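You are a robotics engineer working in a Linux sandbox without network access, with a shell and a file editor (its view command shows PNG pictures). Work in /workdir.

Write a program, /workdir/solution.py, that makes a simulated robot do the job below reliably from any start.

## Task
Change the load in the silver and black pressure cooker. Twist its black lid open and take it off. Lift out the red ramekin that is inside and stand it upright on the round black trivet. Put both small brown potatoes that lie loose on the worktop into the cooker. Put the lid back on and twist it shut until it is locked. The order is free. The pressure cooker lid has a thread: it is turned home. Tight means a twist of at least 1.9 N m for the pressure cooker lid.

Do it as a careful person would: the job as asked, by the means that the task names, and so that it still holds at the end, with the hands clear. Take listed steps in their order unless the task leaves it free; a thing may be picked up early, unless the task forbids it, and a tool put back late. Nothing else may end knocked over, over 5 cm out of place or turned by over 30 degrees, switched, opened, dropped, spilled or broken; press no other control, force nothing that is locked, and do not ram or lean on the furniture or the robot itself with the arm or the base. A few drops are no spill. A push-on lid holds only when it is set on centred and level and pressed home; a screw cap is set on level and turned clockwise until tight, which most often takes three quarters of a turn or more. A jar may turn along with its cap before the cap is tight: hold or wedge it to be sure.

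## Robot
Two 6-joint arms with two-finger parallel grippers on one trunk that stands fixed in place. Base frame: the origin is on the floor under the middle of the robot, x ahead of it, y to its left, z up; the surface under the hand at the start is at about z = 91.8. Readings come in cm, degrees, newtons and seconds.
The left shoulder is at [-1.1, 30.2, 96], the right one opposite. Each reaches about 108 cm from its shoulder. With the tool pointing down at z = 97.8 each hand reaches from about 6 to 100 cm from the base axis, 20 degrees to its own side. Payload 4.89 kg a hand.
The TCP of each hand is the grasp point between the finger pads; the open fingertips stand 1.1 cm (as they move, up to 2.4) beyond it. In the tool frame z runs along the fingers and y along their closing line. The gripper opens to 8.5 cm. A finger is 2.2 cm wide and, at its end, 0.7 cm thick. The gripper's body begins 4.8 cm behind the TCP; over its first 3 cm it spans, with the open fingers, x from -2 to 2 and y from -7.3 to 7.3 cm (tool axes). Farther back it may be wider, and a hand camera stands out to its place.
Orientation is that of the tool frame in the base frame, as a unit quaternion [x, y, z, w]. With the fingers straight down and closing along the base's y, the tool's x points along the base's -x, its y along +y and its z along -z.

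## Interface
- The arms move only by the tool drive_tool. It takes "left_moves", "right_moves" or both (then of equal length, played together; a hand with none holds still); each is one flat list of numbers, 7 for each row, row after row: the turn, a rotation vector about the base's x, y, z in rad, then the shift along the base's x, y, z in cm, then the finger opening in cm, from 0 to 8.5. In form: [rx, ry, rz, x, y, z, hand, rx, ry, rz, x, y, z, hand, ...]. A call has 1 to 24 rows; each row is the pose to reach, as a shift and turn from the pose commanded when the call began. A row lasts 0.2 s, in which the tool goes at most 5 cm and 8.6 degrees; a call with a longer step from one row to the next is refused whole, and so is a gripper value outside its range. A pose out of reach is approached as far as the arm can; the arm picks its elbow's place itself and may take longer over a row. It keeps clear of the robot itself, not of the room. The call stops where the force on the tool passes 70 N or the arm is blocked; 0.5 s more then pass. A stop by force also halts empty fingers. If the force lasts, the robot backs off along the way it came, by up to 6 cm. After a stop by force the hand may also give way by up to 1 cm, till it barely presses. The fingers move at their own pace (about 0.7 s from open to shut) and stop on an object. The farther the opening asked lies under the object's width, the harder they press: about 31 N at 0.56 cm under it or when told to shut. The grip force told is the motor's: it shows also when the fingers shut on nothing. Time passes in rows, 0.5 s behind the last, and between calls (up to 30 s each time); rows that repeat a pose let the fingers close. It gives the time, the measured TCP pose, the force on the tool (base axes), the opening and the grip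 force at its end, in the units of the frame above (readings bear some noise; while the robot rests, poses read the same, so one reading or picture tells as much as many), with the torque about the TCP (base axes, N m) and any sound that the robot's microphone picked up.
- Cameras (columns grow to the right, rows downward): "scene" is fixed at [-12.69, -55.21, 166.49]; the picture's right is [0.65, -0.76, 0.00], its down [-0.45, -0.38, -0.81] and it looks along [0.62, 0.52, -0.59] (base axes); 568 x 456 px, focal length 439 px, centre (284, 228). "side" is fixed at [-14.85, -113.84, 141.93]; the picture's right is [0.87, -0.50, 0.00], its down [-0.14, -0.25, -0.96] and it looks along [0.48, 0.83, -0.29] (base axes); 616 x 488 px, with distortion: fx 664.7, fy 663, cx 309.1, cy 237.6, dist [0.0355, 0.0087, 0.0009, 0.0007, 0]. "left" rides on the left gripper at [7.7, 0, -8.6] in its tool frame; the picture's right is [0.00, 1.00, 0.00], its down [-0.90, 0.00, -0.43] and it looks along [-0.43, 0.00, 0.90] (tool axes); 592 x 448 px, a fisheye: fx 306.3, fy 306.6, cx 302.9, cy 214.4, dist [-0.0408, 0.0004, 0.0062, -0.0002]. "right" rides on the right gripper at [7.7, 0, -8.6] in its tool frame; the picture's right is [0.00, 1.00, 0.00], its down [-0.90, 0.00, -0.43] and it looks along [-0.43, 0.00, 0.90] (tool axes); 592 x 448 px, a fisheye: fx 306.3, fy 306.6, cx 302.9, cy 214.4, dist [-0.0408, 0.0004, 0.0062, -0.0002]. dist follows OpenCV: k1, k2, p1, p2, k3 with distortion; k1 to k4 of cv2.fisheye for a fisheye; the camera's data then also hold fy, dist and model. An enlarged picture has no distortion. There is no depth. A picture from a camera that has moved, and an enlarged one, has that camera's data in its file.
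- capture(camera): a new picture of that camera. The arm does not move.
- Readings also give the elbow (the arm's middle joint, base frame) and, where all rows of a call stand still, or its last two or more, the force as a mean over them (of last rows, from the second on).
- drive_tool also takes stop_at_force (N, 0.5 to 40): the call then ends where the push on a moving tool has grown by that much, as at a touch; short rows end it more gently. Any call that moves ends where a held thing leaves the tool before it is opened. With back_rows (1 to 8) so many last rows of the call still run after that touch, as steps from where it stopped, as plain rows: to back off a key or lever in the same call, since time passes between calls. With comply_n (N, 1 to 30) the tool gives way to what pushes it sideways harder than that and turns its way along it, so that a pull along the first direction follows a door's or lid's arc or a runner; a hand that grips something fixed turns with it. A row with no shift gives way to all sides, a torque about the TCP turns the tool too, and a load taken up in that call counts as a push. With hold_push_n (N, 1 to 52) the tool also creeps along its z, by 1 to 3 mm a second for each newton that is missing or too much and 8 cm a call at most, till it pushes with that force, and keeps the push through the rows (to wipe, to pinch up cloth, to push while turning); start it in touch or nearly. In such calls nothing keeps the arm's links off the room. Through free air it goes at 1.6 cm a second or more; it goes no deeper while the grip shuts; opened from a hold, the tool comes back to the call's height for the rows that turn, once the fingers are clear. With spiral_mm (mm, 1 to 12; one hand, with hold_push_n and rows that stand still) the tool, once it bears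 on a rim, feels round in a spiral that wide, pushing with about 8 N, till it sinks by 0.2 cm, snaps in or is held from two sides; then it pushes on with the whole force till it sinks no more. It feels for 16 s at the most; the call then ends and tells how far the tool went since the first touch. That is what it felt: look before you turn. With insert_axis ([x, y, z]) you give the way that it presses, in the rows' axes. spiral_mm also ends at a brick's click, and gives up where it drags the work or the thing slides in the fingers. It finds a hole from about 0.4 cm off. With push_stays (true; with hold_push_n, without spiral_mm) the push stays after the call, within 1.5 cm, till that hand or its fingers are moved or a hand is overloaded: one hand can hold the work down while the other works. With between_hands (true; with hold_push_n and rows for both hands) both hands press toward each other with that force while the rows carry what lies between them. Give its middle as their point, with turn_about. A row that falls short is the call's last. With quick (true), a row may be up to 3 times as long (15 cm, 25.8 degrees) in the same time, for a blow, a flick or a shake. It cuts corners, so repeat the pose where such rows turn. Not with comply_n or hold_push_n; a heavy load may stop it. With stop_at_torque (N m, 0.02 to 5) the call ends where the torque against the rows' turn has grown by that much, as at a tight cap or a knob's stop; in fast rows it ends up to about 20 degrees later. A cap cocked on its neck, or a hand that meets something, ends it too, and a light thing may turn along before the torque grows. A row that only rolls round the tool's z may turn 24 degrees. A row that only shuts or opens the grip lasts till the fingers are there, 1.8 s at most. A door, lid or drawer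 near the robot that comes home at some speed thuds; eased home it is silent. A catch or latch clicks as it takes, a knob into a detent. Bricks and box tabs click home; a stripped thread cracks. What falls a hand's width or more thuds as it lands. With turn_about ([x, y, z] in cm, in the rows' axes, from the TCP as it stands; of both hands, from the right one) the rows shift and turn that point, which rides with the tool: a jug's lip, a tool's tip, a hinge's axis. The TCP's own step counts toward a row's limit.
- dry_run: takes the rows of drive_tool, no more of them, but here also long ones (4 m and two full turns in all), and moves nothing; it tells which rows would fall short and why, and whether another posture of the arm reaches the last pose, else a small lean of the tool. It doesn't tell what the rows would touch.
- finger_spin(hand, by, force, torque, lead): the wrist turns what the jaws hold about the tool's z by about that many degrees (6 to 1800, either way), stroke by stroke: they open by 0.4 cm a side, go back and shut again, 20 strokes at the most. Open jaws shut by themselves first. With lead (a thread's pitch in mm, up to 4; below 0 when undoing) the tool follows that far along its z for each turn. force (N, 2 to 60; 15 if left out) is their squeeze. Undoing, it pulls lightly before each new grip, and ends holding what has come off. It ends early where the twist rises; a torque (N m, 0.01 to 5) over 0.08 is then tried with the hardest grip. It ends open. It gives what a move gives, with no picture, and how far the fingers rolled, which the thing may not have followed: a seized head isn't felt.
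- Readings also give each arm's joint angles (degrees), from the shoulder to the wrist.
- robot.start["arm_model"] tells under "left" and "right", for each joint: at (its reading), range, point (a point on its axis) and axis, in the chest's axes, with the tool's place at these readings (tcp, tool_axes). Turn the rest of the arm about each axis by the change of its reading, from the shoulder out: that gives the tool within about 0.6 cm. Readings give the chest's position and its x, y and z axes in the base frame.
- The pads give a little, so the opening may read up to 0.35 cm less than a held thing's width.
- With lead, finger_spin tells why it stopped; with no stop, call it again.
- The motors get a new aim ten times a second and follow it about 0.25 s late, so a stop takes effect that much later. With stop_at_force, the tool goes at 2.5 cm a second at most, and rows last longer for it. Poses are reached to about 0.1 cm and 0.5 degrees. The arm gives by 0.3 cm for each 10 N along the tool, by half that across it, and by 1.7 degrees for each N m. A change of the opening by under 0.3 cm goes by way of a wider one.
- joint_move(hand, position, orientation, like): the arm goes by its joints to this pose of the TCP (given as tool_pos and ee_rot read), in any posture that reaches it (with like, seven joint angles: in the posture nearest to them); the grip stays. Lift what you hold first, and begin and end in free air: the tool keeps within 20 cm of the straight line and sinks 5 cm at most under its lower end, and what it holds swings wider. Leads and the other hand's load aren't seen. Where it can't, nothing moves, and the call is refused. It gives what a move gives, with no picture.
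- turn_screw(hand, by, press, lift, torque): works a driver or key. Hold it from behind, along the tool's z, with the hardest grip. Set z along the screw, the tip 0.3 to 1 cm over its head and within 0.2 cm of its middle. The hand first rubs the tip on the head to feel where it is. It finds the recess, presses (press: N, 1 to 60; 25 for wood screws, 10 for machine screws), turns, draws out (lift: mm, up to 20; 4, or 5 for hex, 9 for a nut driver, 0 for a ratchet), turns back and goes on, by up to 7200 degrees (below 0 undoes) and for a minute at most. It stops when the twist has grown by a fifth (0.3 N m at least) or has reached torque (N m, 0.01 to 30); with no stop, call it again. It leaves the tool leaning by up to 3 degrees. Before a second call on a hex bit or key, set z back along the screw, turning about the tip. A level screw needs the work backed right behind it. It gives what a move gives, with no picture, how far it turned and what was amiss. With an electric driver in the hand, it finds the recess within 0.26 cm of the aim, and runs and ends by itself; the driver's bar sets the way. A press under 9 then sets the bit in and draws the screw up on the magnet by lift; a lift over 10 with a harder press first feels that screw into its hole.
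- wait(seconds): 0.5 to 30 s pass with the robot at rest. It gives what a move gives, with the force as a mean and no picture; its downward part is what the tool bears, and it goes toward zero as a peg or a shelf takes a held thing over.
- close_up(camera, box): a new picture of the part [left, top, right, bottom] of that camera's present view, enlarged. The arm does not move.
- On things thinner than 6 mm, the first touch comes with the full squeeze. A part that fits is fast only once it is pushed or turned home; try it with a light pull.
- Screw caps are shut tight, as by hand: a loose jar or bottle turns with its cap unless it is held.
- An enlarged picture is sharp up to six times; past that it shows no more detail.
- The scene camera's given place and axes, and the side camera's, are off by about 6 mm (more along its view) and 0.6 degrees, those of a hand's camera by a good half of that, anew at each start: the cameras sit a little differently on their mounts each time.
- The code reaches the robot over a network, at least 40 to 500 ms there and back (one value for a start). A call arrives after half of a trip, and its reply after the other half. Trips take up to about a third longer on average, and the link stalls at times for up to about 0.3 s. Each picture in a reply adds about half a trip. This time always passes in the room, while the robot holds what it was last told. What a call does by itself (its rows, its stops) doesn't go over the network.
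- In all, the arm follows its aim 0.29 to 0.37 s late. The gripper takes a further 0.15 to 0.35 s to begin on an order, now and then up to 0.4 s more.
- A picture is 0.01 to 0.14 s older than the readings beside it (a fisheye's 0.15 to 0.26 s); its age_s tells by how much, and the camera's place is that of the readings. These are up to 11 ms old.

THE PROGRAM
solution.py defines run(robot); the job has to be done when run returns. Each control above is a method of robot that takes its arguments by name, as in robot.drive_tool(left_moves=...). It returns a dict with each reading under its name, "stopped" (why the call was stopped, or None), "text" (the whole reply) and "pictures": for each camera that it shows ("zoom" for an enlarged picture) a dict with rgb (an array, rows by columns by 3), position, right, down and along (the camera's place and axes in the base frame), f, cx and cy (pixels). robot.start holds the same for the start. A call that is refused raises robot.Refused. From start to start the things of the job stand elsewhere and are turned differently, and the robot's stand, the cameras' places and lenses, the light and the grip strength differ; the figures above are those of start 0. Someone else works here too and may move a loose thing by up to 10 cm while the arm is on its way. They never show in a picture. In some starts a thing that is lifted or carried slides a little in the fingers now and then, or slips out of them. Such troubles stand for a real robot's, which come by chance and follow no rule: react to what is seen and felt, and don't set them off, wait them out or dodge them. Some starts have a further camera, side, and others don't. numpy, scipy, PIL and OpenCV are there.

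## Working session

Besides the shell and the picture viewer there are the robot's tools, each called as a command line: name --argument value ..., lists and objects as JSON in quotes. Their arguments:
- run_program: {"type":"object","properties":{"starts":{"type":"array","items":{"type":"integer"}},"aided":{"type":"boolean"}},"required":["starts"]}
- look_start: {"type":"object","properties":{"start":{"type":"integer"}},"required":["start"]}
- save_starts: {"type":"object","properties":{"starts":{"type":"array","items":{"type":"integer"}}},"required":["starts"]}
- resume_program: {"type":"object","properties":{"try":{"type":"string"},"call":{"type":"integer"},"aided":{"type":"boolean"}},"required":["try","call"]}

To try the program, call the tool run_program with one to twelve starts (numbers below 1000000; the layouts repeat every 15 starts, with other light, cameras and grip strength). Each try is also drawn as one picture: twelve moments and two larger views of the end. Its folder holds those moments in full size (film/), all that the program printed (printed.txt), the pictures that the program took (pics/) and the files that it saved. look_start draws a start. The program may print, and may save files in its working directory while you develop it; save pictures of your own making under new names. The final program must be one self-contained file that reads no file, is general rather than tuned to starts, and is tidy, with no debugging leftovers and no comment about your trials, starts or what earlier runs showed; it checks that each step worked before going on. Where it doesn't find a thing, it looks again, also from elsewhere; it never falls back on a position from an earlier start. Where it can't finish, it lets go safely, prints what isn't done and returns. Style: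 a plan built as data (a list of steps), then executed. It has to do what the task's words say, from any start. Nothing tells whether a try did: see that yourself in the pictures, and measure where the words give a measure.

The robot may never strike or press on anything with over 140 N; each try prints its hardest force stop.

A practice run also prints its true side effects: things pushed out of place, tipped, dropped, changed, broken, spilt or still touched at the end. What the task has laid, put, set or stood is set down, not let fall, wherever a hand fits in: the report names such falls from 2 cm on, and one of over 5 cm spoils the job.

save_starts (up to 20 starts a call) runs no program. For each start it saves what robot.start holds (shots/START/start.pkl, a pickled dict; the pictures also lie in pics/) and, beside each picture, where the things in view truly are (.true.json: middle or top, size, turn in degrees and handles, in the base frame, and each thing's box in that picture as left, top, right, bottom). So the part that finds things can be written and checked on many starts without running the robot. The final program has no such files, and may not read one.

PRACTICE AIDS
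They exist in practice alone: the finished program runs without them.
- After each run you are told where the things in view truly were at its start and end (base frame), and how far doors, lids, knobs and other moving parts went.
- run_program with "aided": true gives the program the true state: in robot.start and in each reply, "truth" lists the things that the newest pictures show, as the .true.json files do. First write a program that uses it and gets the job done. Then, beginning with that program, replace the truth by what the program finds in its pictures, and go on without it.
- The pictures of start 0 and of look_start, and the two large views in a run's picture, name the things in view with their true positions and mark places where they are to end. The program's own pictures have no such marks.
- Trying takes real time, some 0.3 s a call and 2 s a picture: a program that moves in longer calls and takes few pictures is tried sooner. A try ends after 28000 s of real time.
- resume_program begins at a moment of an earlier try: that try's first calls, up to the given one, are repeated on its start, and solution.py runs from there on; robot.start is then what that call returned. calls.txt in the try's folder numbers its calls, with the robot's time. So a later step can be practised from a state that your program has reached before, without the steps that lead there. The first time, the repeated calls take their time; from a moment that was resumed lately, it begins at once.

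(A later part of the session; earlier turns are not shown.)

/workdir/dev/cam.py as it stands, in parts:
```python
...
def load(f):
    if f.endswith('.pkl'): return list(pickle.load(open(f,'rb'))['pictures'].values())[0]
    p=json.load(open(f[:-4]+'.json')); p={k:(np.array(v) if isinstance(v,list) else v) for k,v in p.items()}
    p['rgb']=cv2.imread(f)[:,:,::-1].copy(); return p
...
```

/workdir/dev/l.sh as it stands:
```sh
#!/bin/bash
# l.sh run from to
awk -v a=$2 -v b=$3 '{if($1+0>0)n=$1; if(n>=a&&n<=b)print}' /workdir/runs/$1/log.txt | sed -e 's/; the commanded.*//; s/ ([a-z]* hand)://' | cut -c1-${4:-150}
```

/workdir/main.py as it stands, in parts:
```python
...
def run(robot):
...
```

```bash
cd /workdir && dev/l.sh 014_start25 56 72 260
```

```text
56 120.7 l 51.01 37.11 125.71 R -6 0 0 F -0.05 0.19 0.08 T 0.0 w 8.53 0 
   57 look locate look_down
   . find trivet (50.95 36.89 93.27) 18 0.55 -> (51.21 37.22 92.92)  
== grip_ramekin left
58 126.4 l 63.62 2.4 126.02 R -120 0 0 F -0.1 -0.1 0.1 T 0.0 w 8.53 0 
59 127.5 l 63.62 2.4 126.02 R -120 0 0 F 0.02 0.14 0.18 T -0.01 w 8.53 0 
   60 look locate look_down
   . find open cooker (65.01 5.01 108.37) 18 0.55 -> (64.93 5.04 108.31)  
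   . find ramekin (64.93 5.04 99.47) 6 -> (64.95 5.12 99.74)  
61 130.0 l 63.93 5.76 114.32 R -120 0 0 F 0.0 0.23 -0.45 T 0.01 w 7.51 0 
   62 look move_ramekin grip_ramekin
   . find ramekin (64.95 5.12 99.74) 2 0.40 -> (64.94 4.98 99.42)  
63 135.8 l 63.59 5.37 104.29 R -120 15 -6 F 0.09 0.12 -0.25 T 0.03 w 7.51 0 
64 138.6 l 63.8 5.48 100.3 R -120 15 -6 F 0.2 -0.8 0.8 T 0.03 w 7.55 1 row 9 TOUCH
65 139.8 l 63.79 5.47 100.29 R -120 15 -6 F -0.1 -0.8 2.0 T 0.01 w 7.55 1 row 3 TOUCH
66 142.2 l 63.79 5.39 100.94 R -120 15 -7 F -1.07 -1.28 12.16 T 0.01 w 5.65 22 
67 143.9 l 63.4 5.23 101.63 R -120 16 1 F -3.26 0.6 44.99 T -0.01 w 3.28 11 
!! Trying to stand the ramekin on the trivet: the left arm fell short.
== let_go
68 145.4 l 63.5 5.3 101.64 R -120 16 0 F 0.0 -0.5 0.3 T 0.05 w 3.45 0 row 5 the held thing left the tool
69 147.1 l 63.5 5.29 101.67 R -120 16 0 F -0.55 0.02 1.23 T -0.03 w 3.09 0 
70 150.4 l 63.38 5.33 109.24 R -120 16 1 F -0.25 0.25 -0.23 T -0.01 w 3.04 0 
== move_ramekin
71 153.0 l 63.45 5.28 125.99 R -120 16 1 F -0.22 -0.06 0.25 T -0.01 w 3.04 0 
72 158.5 l 51.22 37.2 125.82 R -6 0 0 F -0.2 0.1 -0.6 T -0.04 w 3.04 0 
```

```bash
cd /workdir && for s in 21 22 23 24 26 27 28 29 31; do echo "## $s"; awk '/== grip_ramekin/{p=1} /== load_potato/{p=0} p' runs/014_start$s/log.txt | grep -E "find ramekin|find open| R -?[0-9]+ 1[4-6] " | sed -e 's/; the commanded.*//; s/ ([a-z]* hand)://' | head -$([ $s = 22 ] && echo 22 || echo 9) | cut -c1-120; done; ls runs/014_start25 | head -30; ls runs/014_start25/film
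```

```text
## 21
   . find open cooker (65.11 -0.04 108.36) 18 0.55 -> (65.02 -0.03 108.35)  
   . find ramekin (65.02 -0.03 99.46) 6 -> (65.04 0.06 99.78)  
   . find ramekin (65.04 0.06 99.78) 2 0.40 -> (65.03 -0.03 99.46)  
62 142.4 l 63.94 0.32 104.23 R -120 15 -6 F 0.17 0.16 0.06 T -0.01 w 7.55 0 
63 145.2 l 63.82 0.2 100.49 R -120 15 -6 F 0.4 -0.2 1.3 T 0.04 w 7.55 0 row 9 TOUCH
64 147.0 l 63.84 0.19 99.88 R -120 15 -6 F -0.14 0.11 0.44 T 0.01 w 7.55 0 
65 148.8 l 63.84 0.19 99.88 R -120 15 -6 F -0.01 0.07 0.12 T 0.0 w 5.01 0 
66 150.7 l 63.64 0.3 100.05 R -120 15 0 F 0.08 -0.07 0.14 T 0.0 w 3.0 0 
67 152.5 l 63.62 0.26 100.16 R -120 15 0 F -0.41 -0.32 1.51 T -0.03 w 0.62 39 
## 22
   . find open cooker (69.92 -0.10 108.38) 18 0.55 -> (69.89 -0.08 108.34)  
   . find ramekin (69.89 -0.08 99.48) 6 -> (69.90 0.02 99.70)  
   . find ramekin (69.90 0.02 99.70) 2 0.40 -> (69.88 -0.10 99.48)  
65 152.4 l 68.7 0.52 104.25 R -120 15 -6 F 0.03 0.08 0.08 T -0.02 w 7.63 0 
66 154.8 l 68.8 0.3 101.43 R -120 15 -6 F 0.5 -0.3 1.0 T -0.03 w 7.63 0 row 6 TOUCH
67 156.2 l 68.8 0.3 101.39 R -120 15 -6 F 0.1 -0.5 2.7 T 0.04 w 7.64 0 row 3 TOUCH
68 159.8 l 68.77 0.41 109.35 R -120 15 -6 F 0.01 -0.22 -0.04 T 0.0 w 7.6 0 
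69 162.5 l 68.85 0.29 125.97 R -117 14 8 F -0.05 -0.2 0.23 T 0.06 w 7.6 0 
   . find open cooker (69.89 -0.08 108.38) 18 0.55 -> (69.83 -0.10 108.33)  
   . find ramekin (69.83 -0.10 99.48) 6 -> (67.15 -1.52 99.72)  
   . find ramekin (67.15 -1.52 99.72) 2 0.40 -> (67.23 -1.62 99.58)  
79 190.2 l 71.17 0.04 104.14 R -62 15 0 F -0.15 -0.24 0.04 T -0.02 w 3.48 0 
80 193.6 l 71.05 0.17 99.89 R -62 15 0 F -0.22 0.0 -0.23 T -0.04 w 3.48 0 
81 194.9 l 71.05 0.17 99.89 R -62 15 0 F -0.13 -0.23 -0.11 T 0.0 w 3.48 0 
82 196.6 l 71.15 -0.15 99.91 R -62 15 0 F -0.17 -0.03 -0.15 T 0.03 w 3.0 0 
83 198.5 l 71.15 -0.15 99.92 R -62 15 0 F -0.01 -0.47 0.32 T 0.06 w 0.67 36 
84 201.0 l 71.2 -0.02 104.94 R -62 15 0 F -0.3 -0.07 -2.15 T -0.01 w 0.67 36 
86 208.4 l 56.85 46.3 117.36 R -62 15 0 F -0.18 0.15 -2.14 T 0.02 w 0.58 36 
87 210.8 l 57.09 46.34 106.43 R -62 15 0 F -0.1 -0.03 -2.34 T 0.0 w 0.58 36 
88 214.4 l 57.09 46.27 101.47 R -62 15 0 F -0.08 -0.08 -1.97 T -0.02 w 0.58 36 
90 216.5 l 57.09 46.27 101.47 R -62 15 0 F -0.24 0.02 -1.9 T 0.02 w 0.58 36 
91 219.5 l 57.11 46.26 99.11 R -61 15 0 F 1.0 0.1 -2.0 T 0.02 w 0.58 36 row 11 TOUCH
## 23
   . find open cooker (64.99 5.01 108.38) 18 0.55 -> (64.93 4.98 108.31)  
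   . find ramekin (64.93 4.98 99.48) 6 -> (64.96 5.01 99.82)  
   . find ramekin (64.96 5.01 99.82) 2 0.40 -> (64.94 5.03 99.56)  
63 131.1 l 63.66 5.33 104.26 R -120 15 -6 F -0.04 -0.2 0.13 T 0.0 w 7.49 0 
64 134.2 l 63.77 5.26 99.85 R -120 15 -6 F -0.45 0.53 0.44 T -0.01 w 7.49 0 
65 135.8 l 63.76 5.26 99.86 R -120 15 -6 F -0.34 0.43 0.5 T 0.02 w 5.03 0 
66 137.5 l 63.5 5.15 100.11 R -120 15 0 F -0.09 -0.14 -0.16 T -0.02 w 3.03 0 
67 139.1 l 63.51 5.15 100.11 R -120 15 0 F -0.06 -0.03 0.27 T 0.06 w 0.64 23 
68 141.4 l 63.39 5.2 105.13 R -120 15 0 F -0.02 0.15 -1.77 T -0.04 w 0.59 23 
## 24
   . find open cooker (60.05 4.97 108.38) 18 0.55 -> (60.02 5.02 108.25)  
   . find ramekin (60.02 5.02 99.48) 6 -> (60.04 5.11 99.74)  
   . find ramekin (60.04 5.11 99.74) 2 0.40 -> (60.06 4.96 99.41)  
65 144.7 l 58.91 5.49 104.3 R -120 15 -6 F 0.15 0.0 -0.19 T 0.02 w 7.62 0 
66 148.0 l 58.87 5.31 99.8 R -120 15 -6 F -0.52 0.8 0.31 T 0.04 w 7.62 0 
67 149.8 l 58.86 5.31 99.81 R -120 15 -6 F -0.58 0.36 0.51 T -0.01 w 5.04 0 
68 151.7 l 58.64 5.22 100.06 R -120 15 0 F 0.1 -0.13 -0.02 T 0.02 w 3.05 0 
69 153.6 l 58.63 5.21 100.12 R -120 15 1 F -0.24 -0.21 0.9 T -0.05 w 0.68 25 
70 156.0 l 58.48 5.21 105.01 R -120 15 0 F -0.14 0.06 -1.76 T -0.01 w 0.67 26 
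## 26
   . find open cooker (60.00 -0.16 108.38) 18 0.55 -> (59.93 -0.12 108.31)  
   . find ramekin (59.93 -0.12 99.48) 6 -> (59.94 -0.12 99.55)  
   . find ramekin (59.94 -0.12 99.55) 2 0.40 -> (59.92 -0.08 99.51)  
64 138.6 l 58.76 0.2 104.07 R -120 15 -6 F 0.04 -0.06 -0.03 T -0.01 w 7.54 0 
65 141.8 l 58.7 0.15 99.63 R -120 15 -6 F -0.2 0.51 0.42 T 0.02 w 7.54 0 
66 143.4 l 58.69 0.15 99.64 R -120 15 -6 F -0.4 0.21 0.22 T 0.02 w 5.05 0 
67 145.2 l 58.49 -0.04 99.84 R -120 15 0 F 0.12 -0.04 -0.29 T 0.04 w 3.04 0 
68 146.9 l 58.49 -0.05 99.86 R -120 15 0 F 0.37 0.03 0.18 T -0.03 w 0.69 28 
69 149.5 l 58.42 0.02 104.81 R -120 15 0 F -0.02 0.05 -2.41 T 0.01 w 0.63 28 
## 27
   . find open cooker (70.04 -5.04 108.37) 18 0.55 -> (69.97 -5.03 108.34)  
   . find ramekin (69.97 -5.03 99.47) 6 -> (70.01 -4.94 99.72)  
   . find ramekin (70.01 -4.94 99.72) 2 0.40 -> (69.93 -5.03 99.51)  
65 154.2 l 68.81 -4.68 104.3 R -120 15 -6 F -0.28 0.1 0.39 T -0.02 w 7.53 0 
66 157.6 l 68.73 -4.77 99.8 R -120 15 -6 F 0.17 0.11 0.09 T 0.02 w 7.53 0 
67 159.5 l 68.72 -4.77 99.8 R -120 15 -6 F -0.69 0.34 0.5 T -0.02 w 5.03 0 
68 161.4 l 68.6 -4.8 100.01 R -120 15 0 F 0.29 -0.04 -0.04 T 0.0 w 3.02 0 
69 163.4 l 68.59 -4.82 100.09 R -120 15 0 F 0.03 -0.22 1.09 T -0.03 w 0.67 24 
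70 165.9 l 68.51 -4.83 105.01 R -120 15 0 F 0.03 0.1 -1.86 T -0.01 w 0.67 24 
## 28
   . find open cooker (59.99 -0.18 108.36) 18 0.55 -> (59.95 -0.18 108.32)  
   . find ramekin (59.95 -0.18 99.46) 6 -> (59.97 -0.11 99.73)  
   . find ramekin (59.97 -0.11 99.73) 2 0.40 -> (59.99 -0.18 99.50)  
62 138.3 l 58.76 0.11 104.06 R -120 15 -6 F -0.25 0.01 -0.16 T 0.04 w 7.52 0 
63 141.0 l 58.84 0.17 100.46 R -120 15 -6 F 0.4 0.7 -0.5 T 0.0 w 7.52 0 row 8 TOUCH
64 142.8 l 58.77 0.16 99.83 R -120 15 -6 F -0.86 -0.01 -0.02 T -0.02 w 7.49 0 
65 144.3 l 58.76 0.17 99.84 R -120 15 -6 F -0.52 0.14 0.21 T -0.01 w 4.99 0 
66 146.1 l 58.53 -0.03 99.99 R -120 15 0 F 0.02 0.32 -0.26 T 0.01 w 3.01 0 
67 147.7 l 58.53 -0.04 100.01 R -120 15 0 F 0.03 -0.04 0.19 T -0.01 w 0.66 27 
## 29
   . find open cooker (64.93 -0.11 108.37) 18 0.55 -> (64.81 -0.09 108.21)  
   . find ramekin (64.81 -0.09 99.47) 6 -> (64.81 -0.02 99.52)  
   . find ramekin (64.81 -0.02 99.52) 2 0.40 -> (64.87 -0.12 99.32)  
65 137.9 l 63.58 0.19 104.09 R -120 15 -6 F 0.08 0.03 -0.02 T -0.02 w 7.59 0 
66 141.1 l 63.54 0.27 99.49 R -120 15 -6 F 0.25 -0.19 0.05 T -0.02 w 7.59 0 
67 142.6 l 63.54 0.27 99.49 R -120 15 -6 F 0.14 0.1 0.02 T -0.03 w 5.01 0 
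68 144.3 l 63.5 0.05 99.88 R -120 15 0 F -0.03 -0.09 -0.35 T 0.0 w 3.0 0 
69 146.1 l 63.5 0.05 99.89 R -120 15 0 F -0.07 -0.08 0.23 T -0.02 w 0.67 34 
70 148.4 l 63.29 0.06 104.91 R -120 15 0 F 0.03 0.03 -1.66 T -0.06 w 0.67 35 
## 31
   . find open cooker (65.04 4.91 108.40) 18 0.55 -> (64.96 4.89 108.48)  
   . find ramekin (64.96 4.89 99.50) 6 -> (65.00 4.98 100.01)  
   . find ramekin (65.00 4.98 100.01) 2 0.40 -> (64.96 4.89 99.63)  
63 132.2 l 63.6 5.23 104.45 R -120 15 -6 F 0.0 -0.01 -0.19 T -0.02 w 7.49 0 
64 135.3 l 63.87 5.23 100.29 R -120 15 -6 F -0.36 0.47 0.54 T -0.01 w 7.49 0 
65 137.0 l 63.88 5.23 100.29 R -120 15 -7 F -0.42 -0.11 0.41 T -0.04 w 5.01 0 
66 138.7 l 63.52 5.07 100.29 R -120 15 0 F -0.06 -0.13 0.05 T 0.0 w 2.98 0 
67 140.4 l 63.53 5.07 100.3 R -120 15 0 F 0.08 0.11 0.05 T 0.0 w 0.63 43 
68 142.7 l 63.6 5.07 105.17 R -120 15 0 F -0.3 0.07 -2.01 T -0.02 w 0.63 42 
calls.txt
film
film.png
log.txt
pics
printed.txt
solution.py
v003.pkl
v005.pkl
v008.pkl
v011.pkl
v014.pkl
v016.pkl
v018.pkl
v020.pkl
v026.pkl
v042.pkl
v044.pkl
v053.pkl
v055.pkl
v057.pkl
v060.pkl
v062.pkl
v075.pkl
v078.pkl
v080.pkl
v100.pkl
v103.pkl
v105.pkl
v125.pkl
00_0s.png
01_21s.png
02_51s.png
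03_69s.png
04_89s.png
05_121s.png
06_144s.png
07_182s.png
08_215s.png
09_258s.png
10_320s.png
11_358s.png
```

```bash
cd /workdir && dev/l.sh 014_start25 72 112 200; cat runs/014_start25/printed.txt | tail -20; cat dev/mont.py; ls runs/014_start25/pics | head -40
```

```text
72 158.5 l 51.22 37.2 125.82 R -6 0 0 F -0.2 0.1 -0.6 T -0.04 w 3.04 0 
73 159.6 l 51.22 37.18 125.82 R -6 0 0 F -0.21 0.07 0.1 T 0.03 w 3.04 0 
74 161.4 l 51.22 37.18 125.82 R -6 0 0 F -0.2 0.1 0.03 T 0.01 w 8.53 0 
   75 look locate look_down
   . find trivet (51.21 37.22 93.27) 18 0.55 -> (51.21 37.20 92.96)  
== grip_ramekin left
76 167.0 l 63.47 2.68 125.87 R -120 0 0 F 0.2 -0.5 0.8 T 0.01 w 8.53 0 
77 168.2 l 63.48 2.7 125.88 R -120 0 0 F 0.05 -0.03 -0.01 T -0.01 w 8.53 0 
   78 look locate look_down
   . find open cooker (64.93 5.04 108.37) 18 0.55 -> (64.95 5.03 108.28)  
   . find ramekin (64.95 5.03 99.47) 6 -> (65.57 9.46 99.45)  
79 172.5 l 64.93 5.17 114.41 R 172 0 0 F -0.31 -0.16 -0.14 T -0.01 w 3.45 0 
   80 look move_ramekin grip_ramekin
   . find ramekin (65.57 9.46 99.45) 2 0.40 -> (65.54 9.43 99.46)  
81 178.4 l 64.7 5.31 103.99 R 172 15 0 F 0.25 0.19 0.13 T 0.01 w 3.45 0 
82 181.6 l 64.57 5.26 99.47 R 172 15 0 F -0.02 0.08 0.04 T -0.05 w 3.45 0 
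83 182.7 l 64.58 5.26 99.47 R 172 15 0 F -0.01 -0.18 0.15 T -0.04 w 3.45 0 
84 184.2 l 64.36 5.39 99.75 R 172 15 0 F -0.04 0.11 -0.06 T -0.01 w 2.98 0 
85 185.9 l 64.38 5.39 99.83 R 172 15 0 F 0.18 0.29 0.8 T -0.03 w 0.73 29 
86 188.3 l 64.31 5.35 104.85 R 172 15 0 F 0.04 0.02 -1.8 T -0.02 w 0.73 29 
87 190.6 l 64.31 5.32 117.31 R 172 15 0 F -0.19 0.26 -1.68 T 0.02 w 0.73 28 
88 192.7 l 58.0 17.39 117.45 R 172 15 0 F 0.4 -0.1 -1.3 T 0.0 w 0.62 29 left hand out of reach, approached as far as the arm can: row 6 (row 6: joint 6 at its end (1 is at the should
!! Trying to stand the ramekin on the trivet: the left arm fell short.
== let_go
89 195.0 l 64.24 5.39 117.15 R 172 15 -1 F 0.17 -0.11 -1.97 T -0.02 w 0.62 29 
90 202.6 l 64.54 5.27 101.92 R 172 15 -1 F 0.3 0.3 -1.4 T 0.0 w 0.6 28 
91 203.7 l 64.54 5.27 101.93 R 172 15 -1 F 0.14 -0.12 -2.04 T 0.01 w 0.6 28 
92 206.0 l 64.47 5.29 100.6 R 172 15 -1 F -0.7 0.8 -1.9 T 0.02 w 0.6 28 row 9 TOUCH
93 207.5 l 64.46 5.27 100.58 R 172 15 -1 F -0.8 -0.2 -2.2 T -0.01 w 0.6 28 row 5 TOUCH
94 209.0 l 64.36 5.26 100.59 R 172 15 -1 F 0.31 -0.09 -0.15 T 0.0 w 2.59 0 
95 212.6 l 64.45 5.29 109.29 R 172 15 -1 F 0.04 -0.06 0.07 T 0.02 w 2.59 0 
== move_ramekin
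96 215.1 l 64.49 5.31 125.94 R 172 15 -1 F 0.03 -0.21 0.1 T 0.01 w 2.59 0 
97 220.6 l 55.25 27.42 125.83 R -62 -3 4 F 0.0 0.4 0.0 T 0.0 w 2.59 0 
98 224.6 l 51.22 37.15 125.85 R -6 0 0 F 0.21 0.23 0.13 T -0.03 w 2.59 0 
99 226.5 l 51.2 37.15 125.87 R -6 0 0 F 0.17 -0.14 0.1 T -0.01 w 8.53 0 
   100 look locate look_down
   . find trivet (51.21 37.20 93.27) 18 0.55 -> (51.23 37.20 92.93)  
== grip_ramekin left
101 232.2 l 63.53 2.6 125.75 R -120 0 0 F -1.1 0.6 -0.4 T 0.01 w 8.53 0 
102 233.3 l 63.53 2.62 125.77 R -120 0 0 F -0.28 0.17 -0.09 T -0.04 w 8.53 0 
   103 look locate look_down
   . find open cooker (64.95 5.03 108.37) 18 0.55 -> (64.92 5.04 108.29)  
   . find ramekin (64.92 5.04 99.47) 6 -> (65.50 9.21 99.54)  
104 237.6 l 64.9 5.04 114.44 R 172 0 0 F 0.16 0.03 -0.25 T -0.01 w 3.53 0 
   105 look move_ramekin grip_ramekin
   . find ramekin (65.50 9.21 99.54) 2 0.40 -> (65.49 9.15 99.51)  
106 243.5 l 64.58 4.95 104.1 R 172 15 0 F 0.02 0.34 0.24 T 0.02 w 3.53 0 
107 246.7 l 64.55 5.05 99.56 R 172 15 0 F -0.22 0.23 0.05 T 0.02 w 3.53 0 
108 247.8 l 64.55 5.05 99.56 R 172 15 0 F -0.08 0.21 0.04 T -0.01 w 3.53 0 
109 249.3 l 64.28 5.1 99.9 R 172 15 0 F 0.04 0.12 -0.09 T 0.02 w 3.02 0 
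110 251.1 l 64.28 5.12 99.94 R 172 15 0 F -0.04 0.06 0.2 T 0.04 w 0.72 29 
111 253.4 l 64.31 5.19 104.94 R 172 15 0 F 0.07 -0.04 -2.09 T 0.03 w 0.68 29 
112 255.7 l 64.32 5.2 117.44 R 172 15 0 F -0.29 -0.15 -1.85 T -0.01 w 0.68 28 
67 Trying to stand the ramekin on the trivet: the left arm fell short.
88 Trying to stand the ramekin on the trivet: the left arm fell short.
113 Trying to stand the ramekin on the trivet: the left arm fell short.
138 Trying to stand the ramekin on the trivet: the left arm fell short.
148 Not done: stand the ramekin on the trivet; put the first potato into the cooker; put the second potato into the cooker; put the lid on and twist it tight; take the hands clear.
import sys,cv2,numpy as np
out,cols,w=sys.argv[1],int(sys.argv[2]),int(sys.argv[3])
ims=[]
for f in sys.argv[4:]:
    im=cv2.imread(f)
    h=int(w*0.78)
    s=min(w/im.shape[1],h/im.shape[0])
    r=cv2.resize(im,None,fx=s,fy=s,interpolation=cv2.INTER_AREA if s<1 else cv2.INTER_CUBIC)
    c=np.zeros((h,w,3),np.uint8); c[:min(h,r.shape[0]),:min(w,r.shape[1])]=r[:h,:w]
    cv2.putText(c,f[-34:],(3,14),0,0.45,(0,255,255),1)
    ims.append(c)
while len(ims)%cols: ims.append(ims[0]*0)
cv2.imwrite(out,np.vstack([np.hstack(ims[i:i+cols]) for i in range(0,len(ims),cols)]))
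000_left.json
000_left.png
000_right.json
000_right.png
000_scene.json
000_scene.png
000_side.json
000_side.png
004_left.json
004_left.png
006_left.json
006_left.png
010_left.json
010_left.png
014_right.json
014_right.png
018_right.json
018_right.png
021_left.json
021_left.png
023_left.json
023_left.png
026_left.json
026_left.png
033_left.json
033_left.png
054_left.json
054_left.png
057_left.json
057_left.png
069_left.json
069_left.png
071_left.json
071_left.png
074_left.json
074_left.png
078_left.json
078_left.png
080_left.json
080_left.png
```

```bash
cd /workdir && cat > dev/v.py <<'E'
# v.py out cols width run:n run:n ...
import sys,pickle,cv2,numpy as np,subprocess,os
out,cols,w=sys.argv[1:4]; fs=[]
for a in sys.argv[4:]:
    r,ns=a.split(':')
    for n in ns.split(','):
        p=pickle.load(open(f'runs/{r}/v{int(n):03d}.pkl','rb'))[0]
        f=f'/tmp/{r}_{n}.png'; cv2.imwrite(f,np.array(p['rgb'],np.uint8)[...,::-1]); fs.append(f)
subprocess.run([sys.executable,'dev/mont.py',out,cols,w]+fs)
E
./py dev/v.py /tmp/a.png 3 500 014_start25:60,62,78 014_start22:62,64,76; ls runs/014_start22/v0[67]*; grep -i -E "moved|someone|shift" runs/014_start2[25]/calls.txt | head; head -c 600 runs/014_start25/calls.txt
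```

```text
runs/014_start22/v062.pkl
runs/014_start22/v064.pkl
runs/014_start22/v073.pkl
runs/014_start22/v076.pkl
runs/014_start22/v078.pkl
1 2.6 s drive_tool
2 5.5 s drive_tool
3 5.5 s capture
4 8.6 s drive_tool
5 8.7 s capture
6 14.3 s drive_tool
7 15.6 s drive_tool
8 15.7 s capture
9 21.3 s drive_tool
10 25.6 s drive_tool
11 25.7 s capture
12 31.3 s drive_tool
13 32.6 s drive_tool
14 32.7 s capture
15 38.4 s drive_tool
16 38.4 s capture
17 42.6 s drive_tool
18 42.7 s capture
19 45.7 s drive_tool
20 45.8 s capture
21 48.8 s drive_tool
22 51.2 s drive_tool
23 52.5 s drive_tool
24 54.0 s drive_tool
25 55.8 s drive_tool
26 55.8 s capture
27 57.0 s drive_tool
28 61.4 s drive_tool
29 63.1 s drive_tool
30 64.8 s drive_tool
31 66.7 s d
```

View /tmp/a.png

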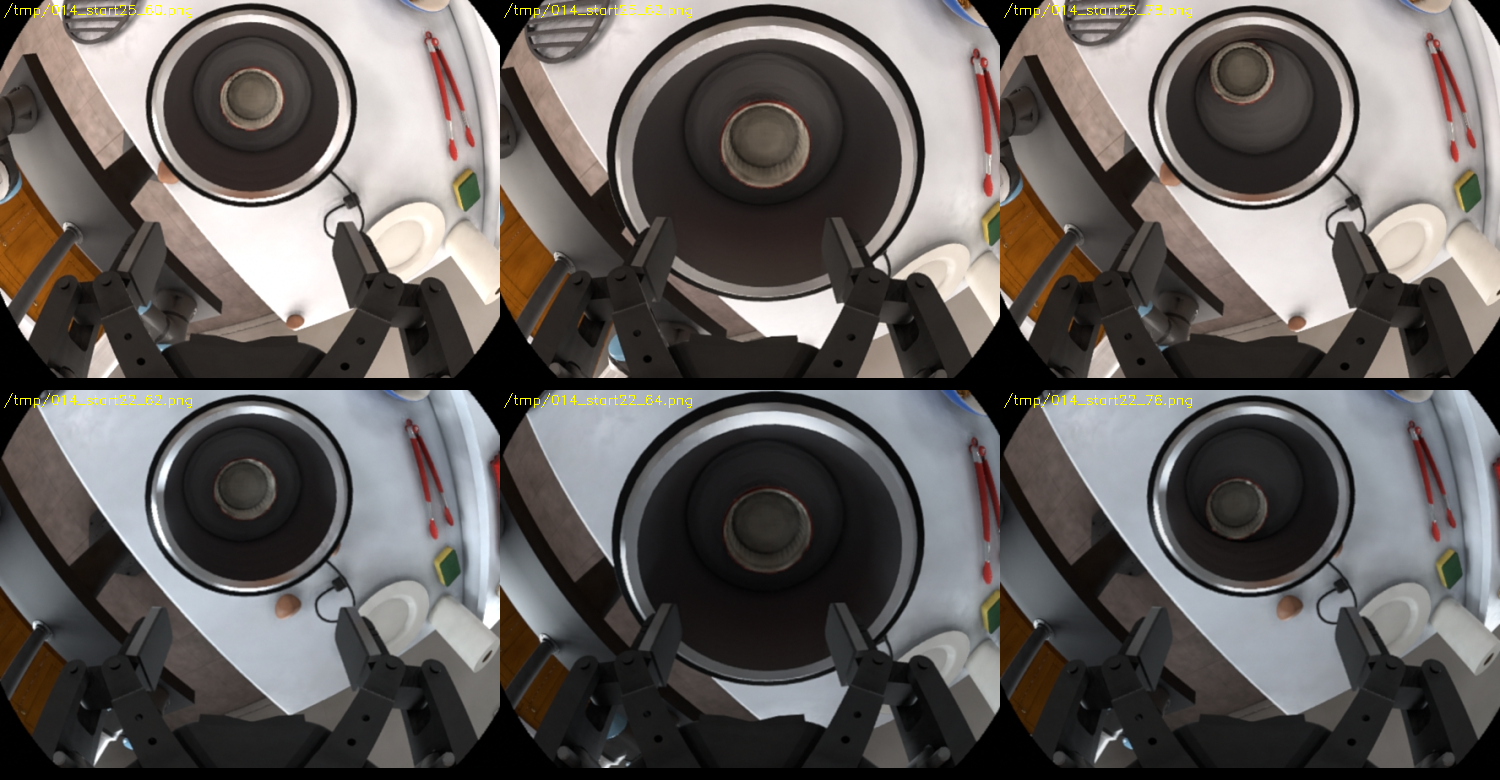

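```bash
cd /workdir && for s in 23 26; do echo "## $s"; grep -n -B7 -A12 "slipped" runs/014_start$s/log.txt | cut -d- -f2- | sed -e 's/; the commanded.*//; s/ ([a-z]* hand)://' | cut -c1-150; done; grep -h check_open runs/014_*/log.txt | cut -c1-140; grep -h -m1 "find trivet" runs/014_*/log.txt | cut -c1-100
```

```text
## 23
158 345.2 l 56.72 62.62 99.27 R -53 0 0 F 0.19 0.04 -6.42 T -0.03 w 1.56 23 
159 346.2 l 56.66 62.6 99.69 R -53 0 0 F 0.2 -0.1 -7.5 T 0.01 w 1.56 22 
160 347.7 l 56.67 62.6 99.68 R -53 0 0 F -0.06 0.17 -6.32 T -0.01 w 1.56 22 
161 348.8 l 56.76 62.59 100.53 R -53 0 0 F 0.8 0.2 6.0 T 0.04 w 0.89 16 
162 349.8 l 56.72 62.56 100.74 R -53 0 0 F -0.34 -0.58 8.93 T -0.02 w 0.03 18 row 3 the held thing left the tool
   . lid_comes_up -> True  
163 351.7 l 56.66 62.63 101.48 R -53 0 0 F 0.19 -0.03 -0.11 T 0.02 w 0.03 18 
234:!! Trying to put the lid on and twist it tight: the lid slipped out of the fingers.
== let_go
164 354.9 l 56.69 62.75 109.46 R -53 0 0 F -0.05 -0.02 0.15 T -0.02 w 0.03 18 
== close_cooker
165 357.4 l 56.61 62.56 125.89 R -53 0 0 F 0.06 -0.39 0.27 T -0.03 w 0.03 18 
166 362.9 l 66.2 3.16 125.95 R -53 -2 1 F 0.08 0.01 -0.1 T -0.02 w 0.03 19 
167 364.9 l 66.2 3.17 125.95 R -53 -2 1 F 0.0 -0.1 0.1 T 0.02 w 8.51 0 
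   168 look locate look_down
   . find open cooker (64.99 5.01 108.38) 18 0.55 -> (64.96 5.00 108.32)  
== grip_lid
169 370.5 l 56.9 62.71 126.0 R -53 0 0 F 0.2 0.32 0.08 T 0.04 w 8.51 0 
   170 look locate look_down
   . find lid (56.64 62.67 109.88) 18 0.55 -> None  
## 26
   . lid_comes_up -> True  
165 374.6 l 52.16 60.44 101.87 R -53 0 0 F -0.25 -0.06 -6.43 T 0.0 w 1.57 28 
166 376.2 l 52.16 60.44 101.87 R -53 0 0 F -0.22 -0.14 -6.26 T 0.01 w 1.57 28 
   167 look lift_lid measure_lid_in_hand
   . measure_lid_in_hand -> 0.04 (0.05 -0.16 5.37) 
168 378.6 l 52.19 60.38 118.49 R -53 0 0 F -0.97 -0.12 0.74 T 0.01 w 0.01 21 row 9 the held thing left the tool
169 380.4 l 52.17 60.36 118.5 R -53 0 0 F 0.03 -0.06 0.04 T -0.01 w 0.01 21 
241:!! Trying to put the lid on and twist it tight: the lid slipped out of the fingers.
== let_go
== close_cooker
170 382.4 l 52.23 60.36 125.79 R -53 0 0 F -0.45 -0.08 0.05 T -0.01 w 0.01 21 
171 387.9 l 61.62 -2.41 126.04 R -53 0 0 F -0.6 0.0 -0.2 T -0.01 w 0.01 22 
172 388.9 l 61.63 -2.41 126.03 R -53 0 0 F -0.21 0.15 0.12 T 0.0 w 0.01 21 
173 390.9 l 61.63 -2.41 126.03 R -53 0 0 F -0.18 0.0 -0.1 T 0.04 w 8.51 0 
   174 look locate look_down
   . find open cooker (59.98 -0.15 108.38) 18 0.55 -> (59.99 -0.14 108.27)  
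== grip_lid
175 396.6 l 52.22 60.27 125.87 R -53 0 0 F 0.7 -0.1 -0.2 T 0.0 w 8.51 0 
176 397.6 l 52.21 60.26 125.87 R -53 0 0 F 0.03 -0.23 0.01 T -0.02 w 8.51 0 
   177 look locate look_down
   . check_open -> None  ('[(-0.41 0.11 0.13) (-0.24 0.31 -0.27)]', np.float64(91.86000000000001), '(56.30 58.73 91.80)')
   . check_open -> None  ('[(-0.16 0.22 -0.38) (-0.24 -0.15 -0.17)]', np.float64(91.88000000000001), '(63.49 69.58 91.80)')
   . check_open -> None  ('[(-0.41 -0.16 0.03) (-0.17 0.22 0.11)]', np.float64(91.88000000000001), '(56.37 62.73 91.80)')
   . check_open -> None  ('[(0.14 -0.06 0.22) (0.20 -0.08 0.08)]', np.float64(91.88000000000001), '(56.25 70.55 91.80)')
   . check_open -> None  ('[(-0.20 0.45 0.01) (-0.21 -0.18 0.22)]', np.float64(91.87), '(56.18 63.53 91.80)')
   . check_open -> None  ('[(-0.24 0.02 0.51) (-0.30 -0.21 0.34)]', np.float64(91.88000000000001), '(52.14 60.74 91.80)')
   . check_open -> None  ('[(-0.19 0.06 0.69) (-0.20 0.71 0.32)]', np.float64(91.87), '(66.59 62.83 91.80)')
   . check_open -> None  ('[(-0.40 0.05 0.11) (0.16 0.28 -0.04)]', np.float64(91.86000000000001), '(51.74 59.92 91.80)')
   . check_open -> None  ('[(-0.02 0.41 -0.40) (0.09 0.01 -0.69)]', np.float64(91.87), '(60.63 64.43 91.80)')
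   . check_open -> None  ('[(-0.22 0.26 0.16) (-0.06 0.18 0.04)]', np.float64(91.9), '(56.15 62.58 91.80)')
   . find trivet (50.79 24.51 93.26) 18 0.55 -> (50.87 24.67 92.97)  
   . find trivet (52.89 44.80 93.28) 18 0.55 -> (53.06 44.91 92.84)  
   . find trivet (50.84 31.75 93.28) 18 0.55 -> (50.79 31.92 92.98)  
   . find trivet (47.48 45.00 93.28) 18 0.55 -> (47.66 45.16 93.03)  
   . find trivet (50.95 36.89 93.27) 18 0.55 -> (51.21 37.22 92.92)  
   . find trivet (47.41 34.81 93.28) 18 0.55 -> (47.31 34.78 93.04)  
   . find trivet (57.06 37.31 93.27) 18 0.55 -> (57.31 37.54 92.96)  
   . find trivet (47.50 28.40 93.26) 18 0.55 -> (47.59 28.60 93.03)  
   . find trivet (50.60 40.23 93.27) 18 0.55 -> (50.85 40.38 93.03)  
   . find trivet (53.68 35.74 93.30) 18 0.55 -> (54.02 35.84 93.00)  
```

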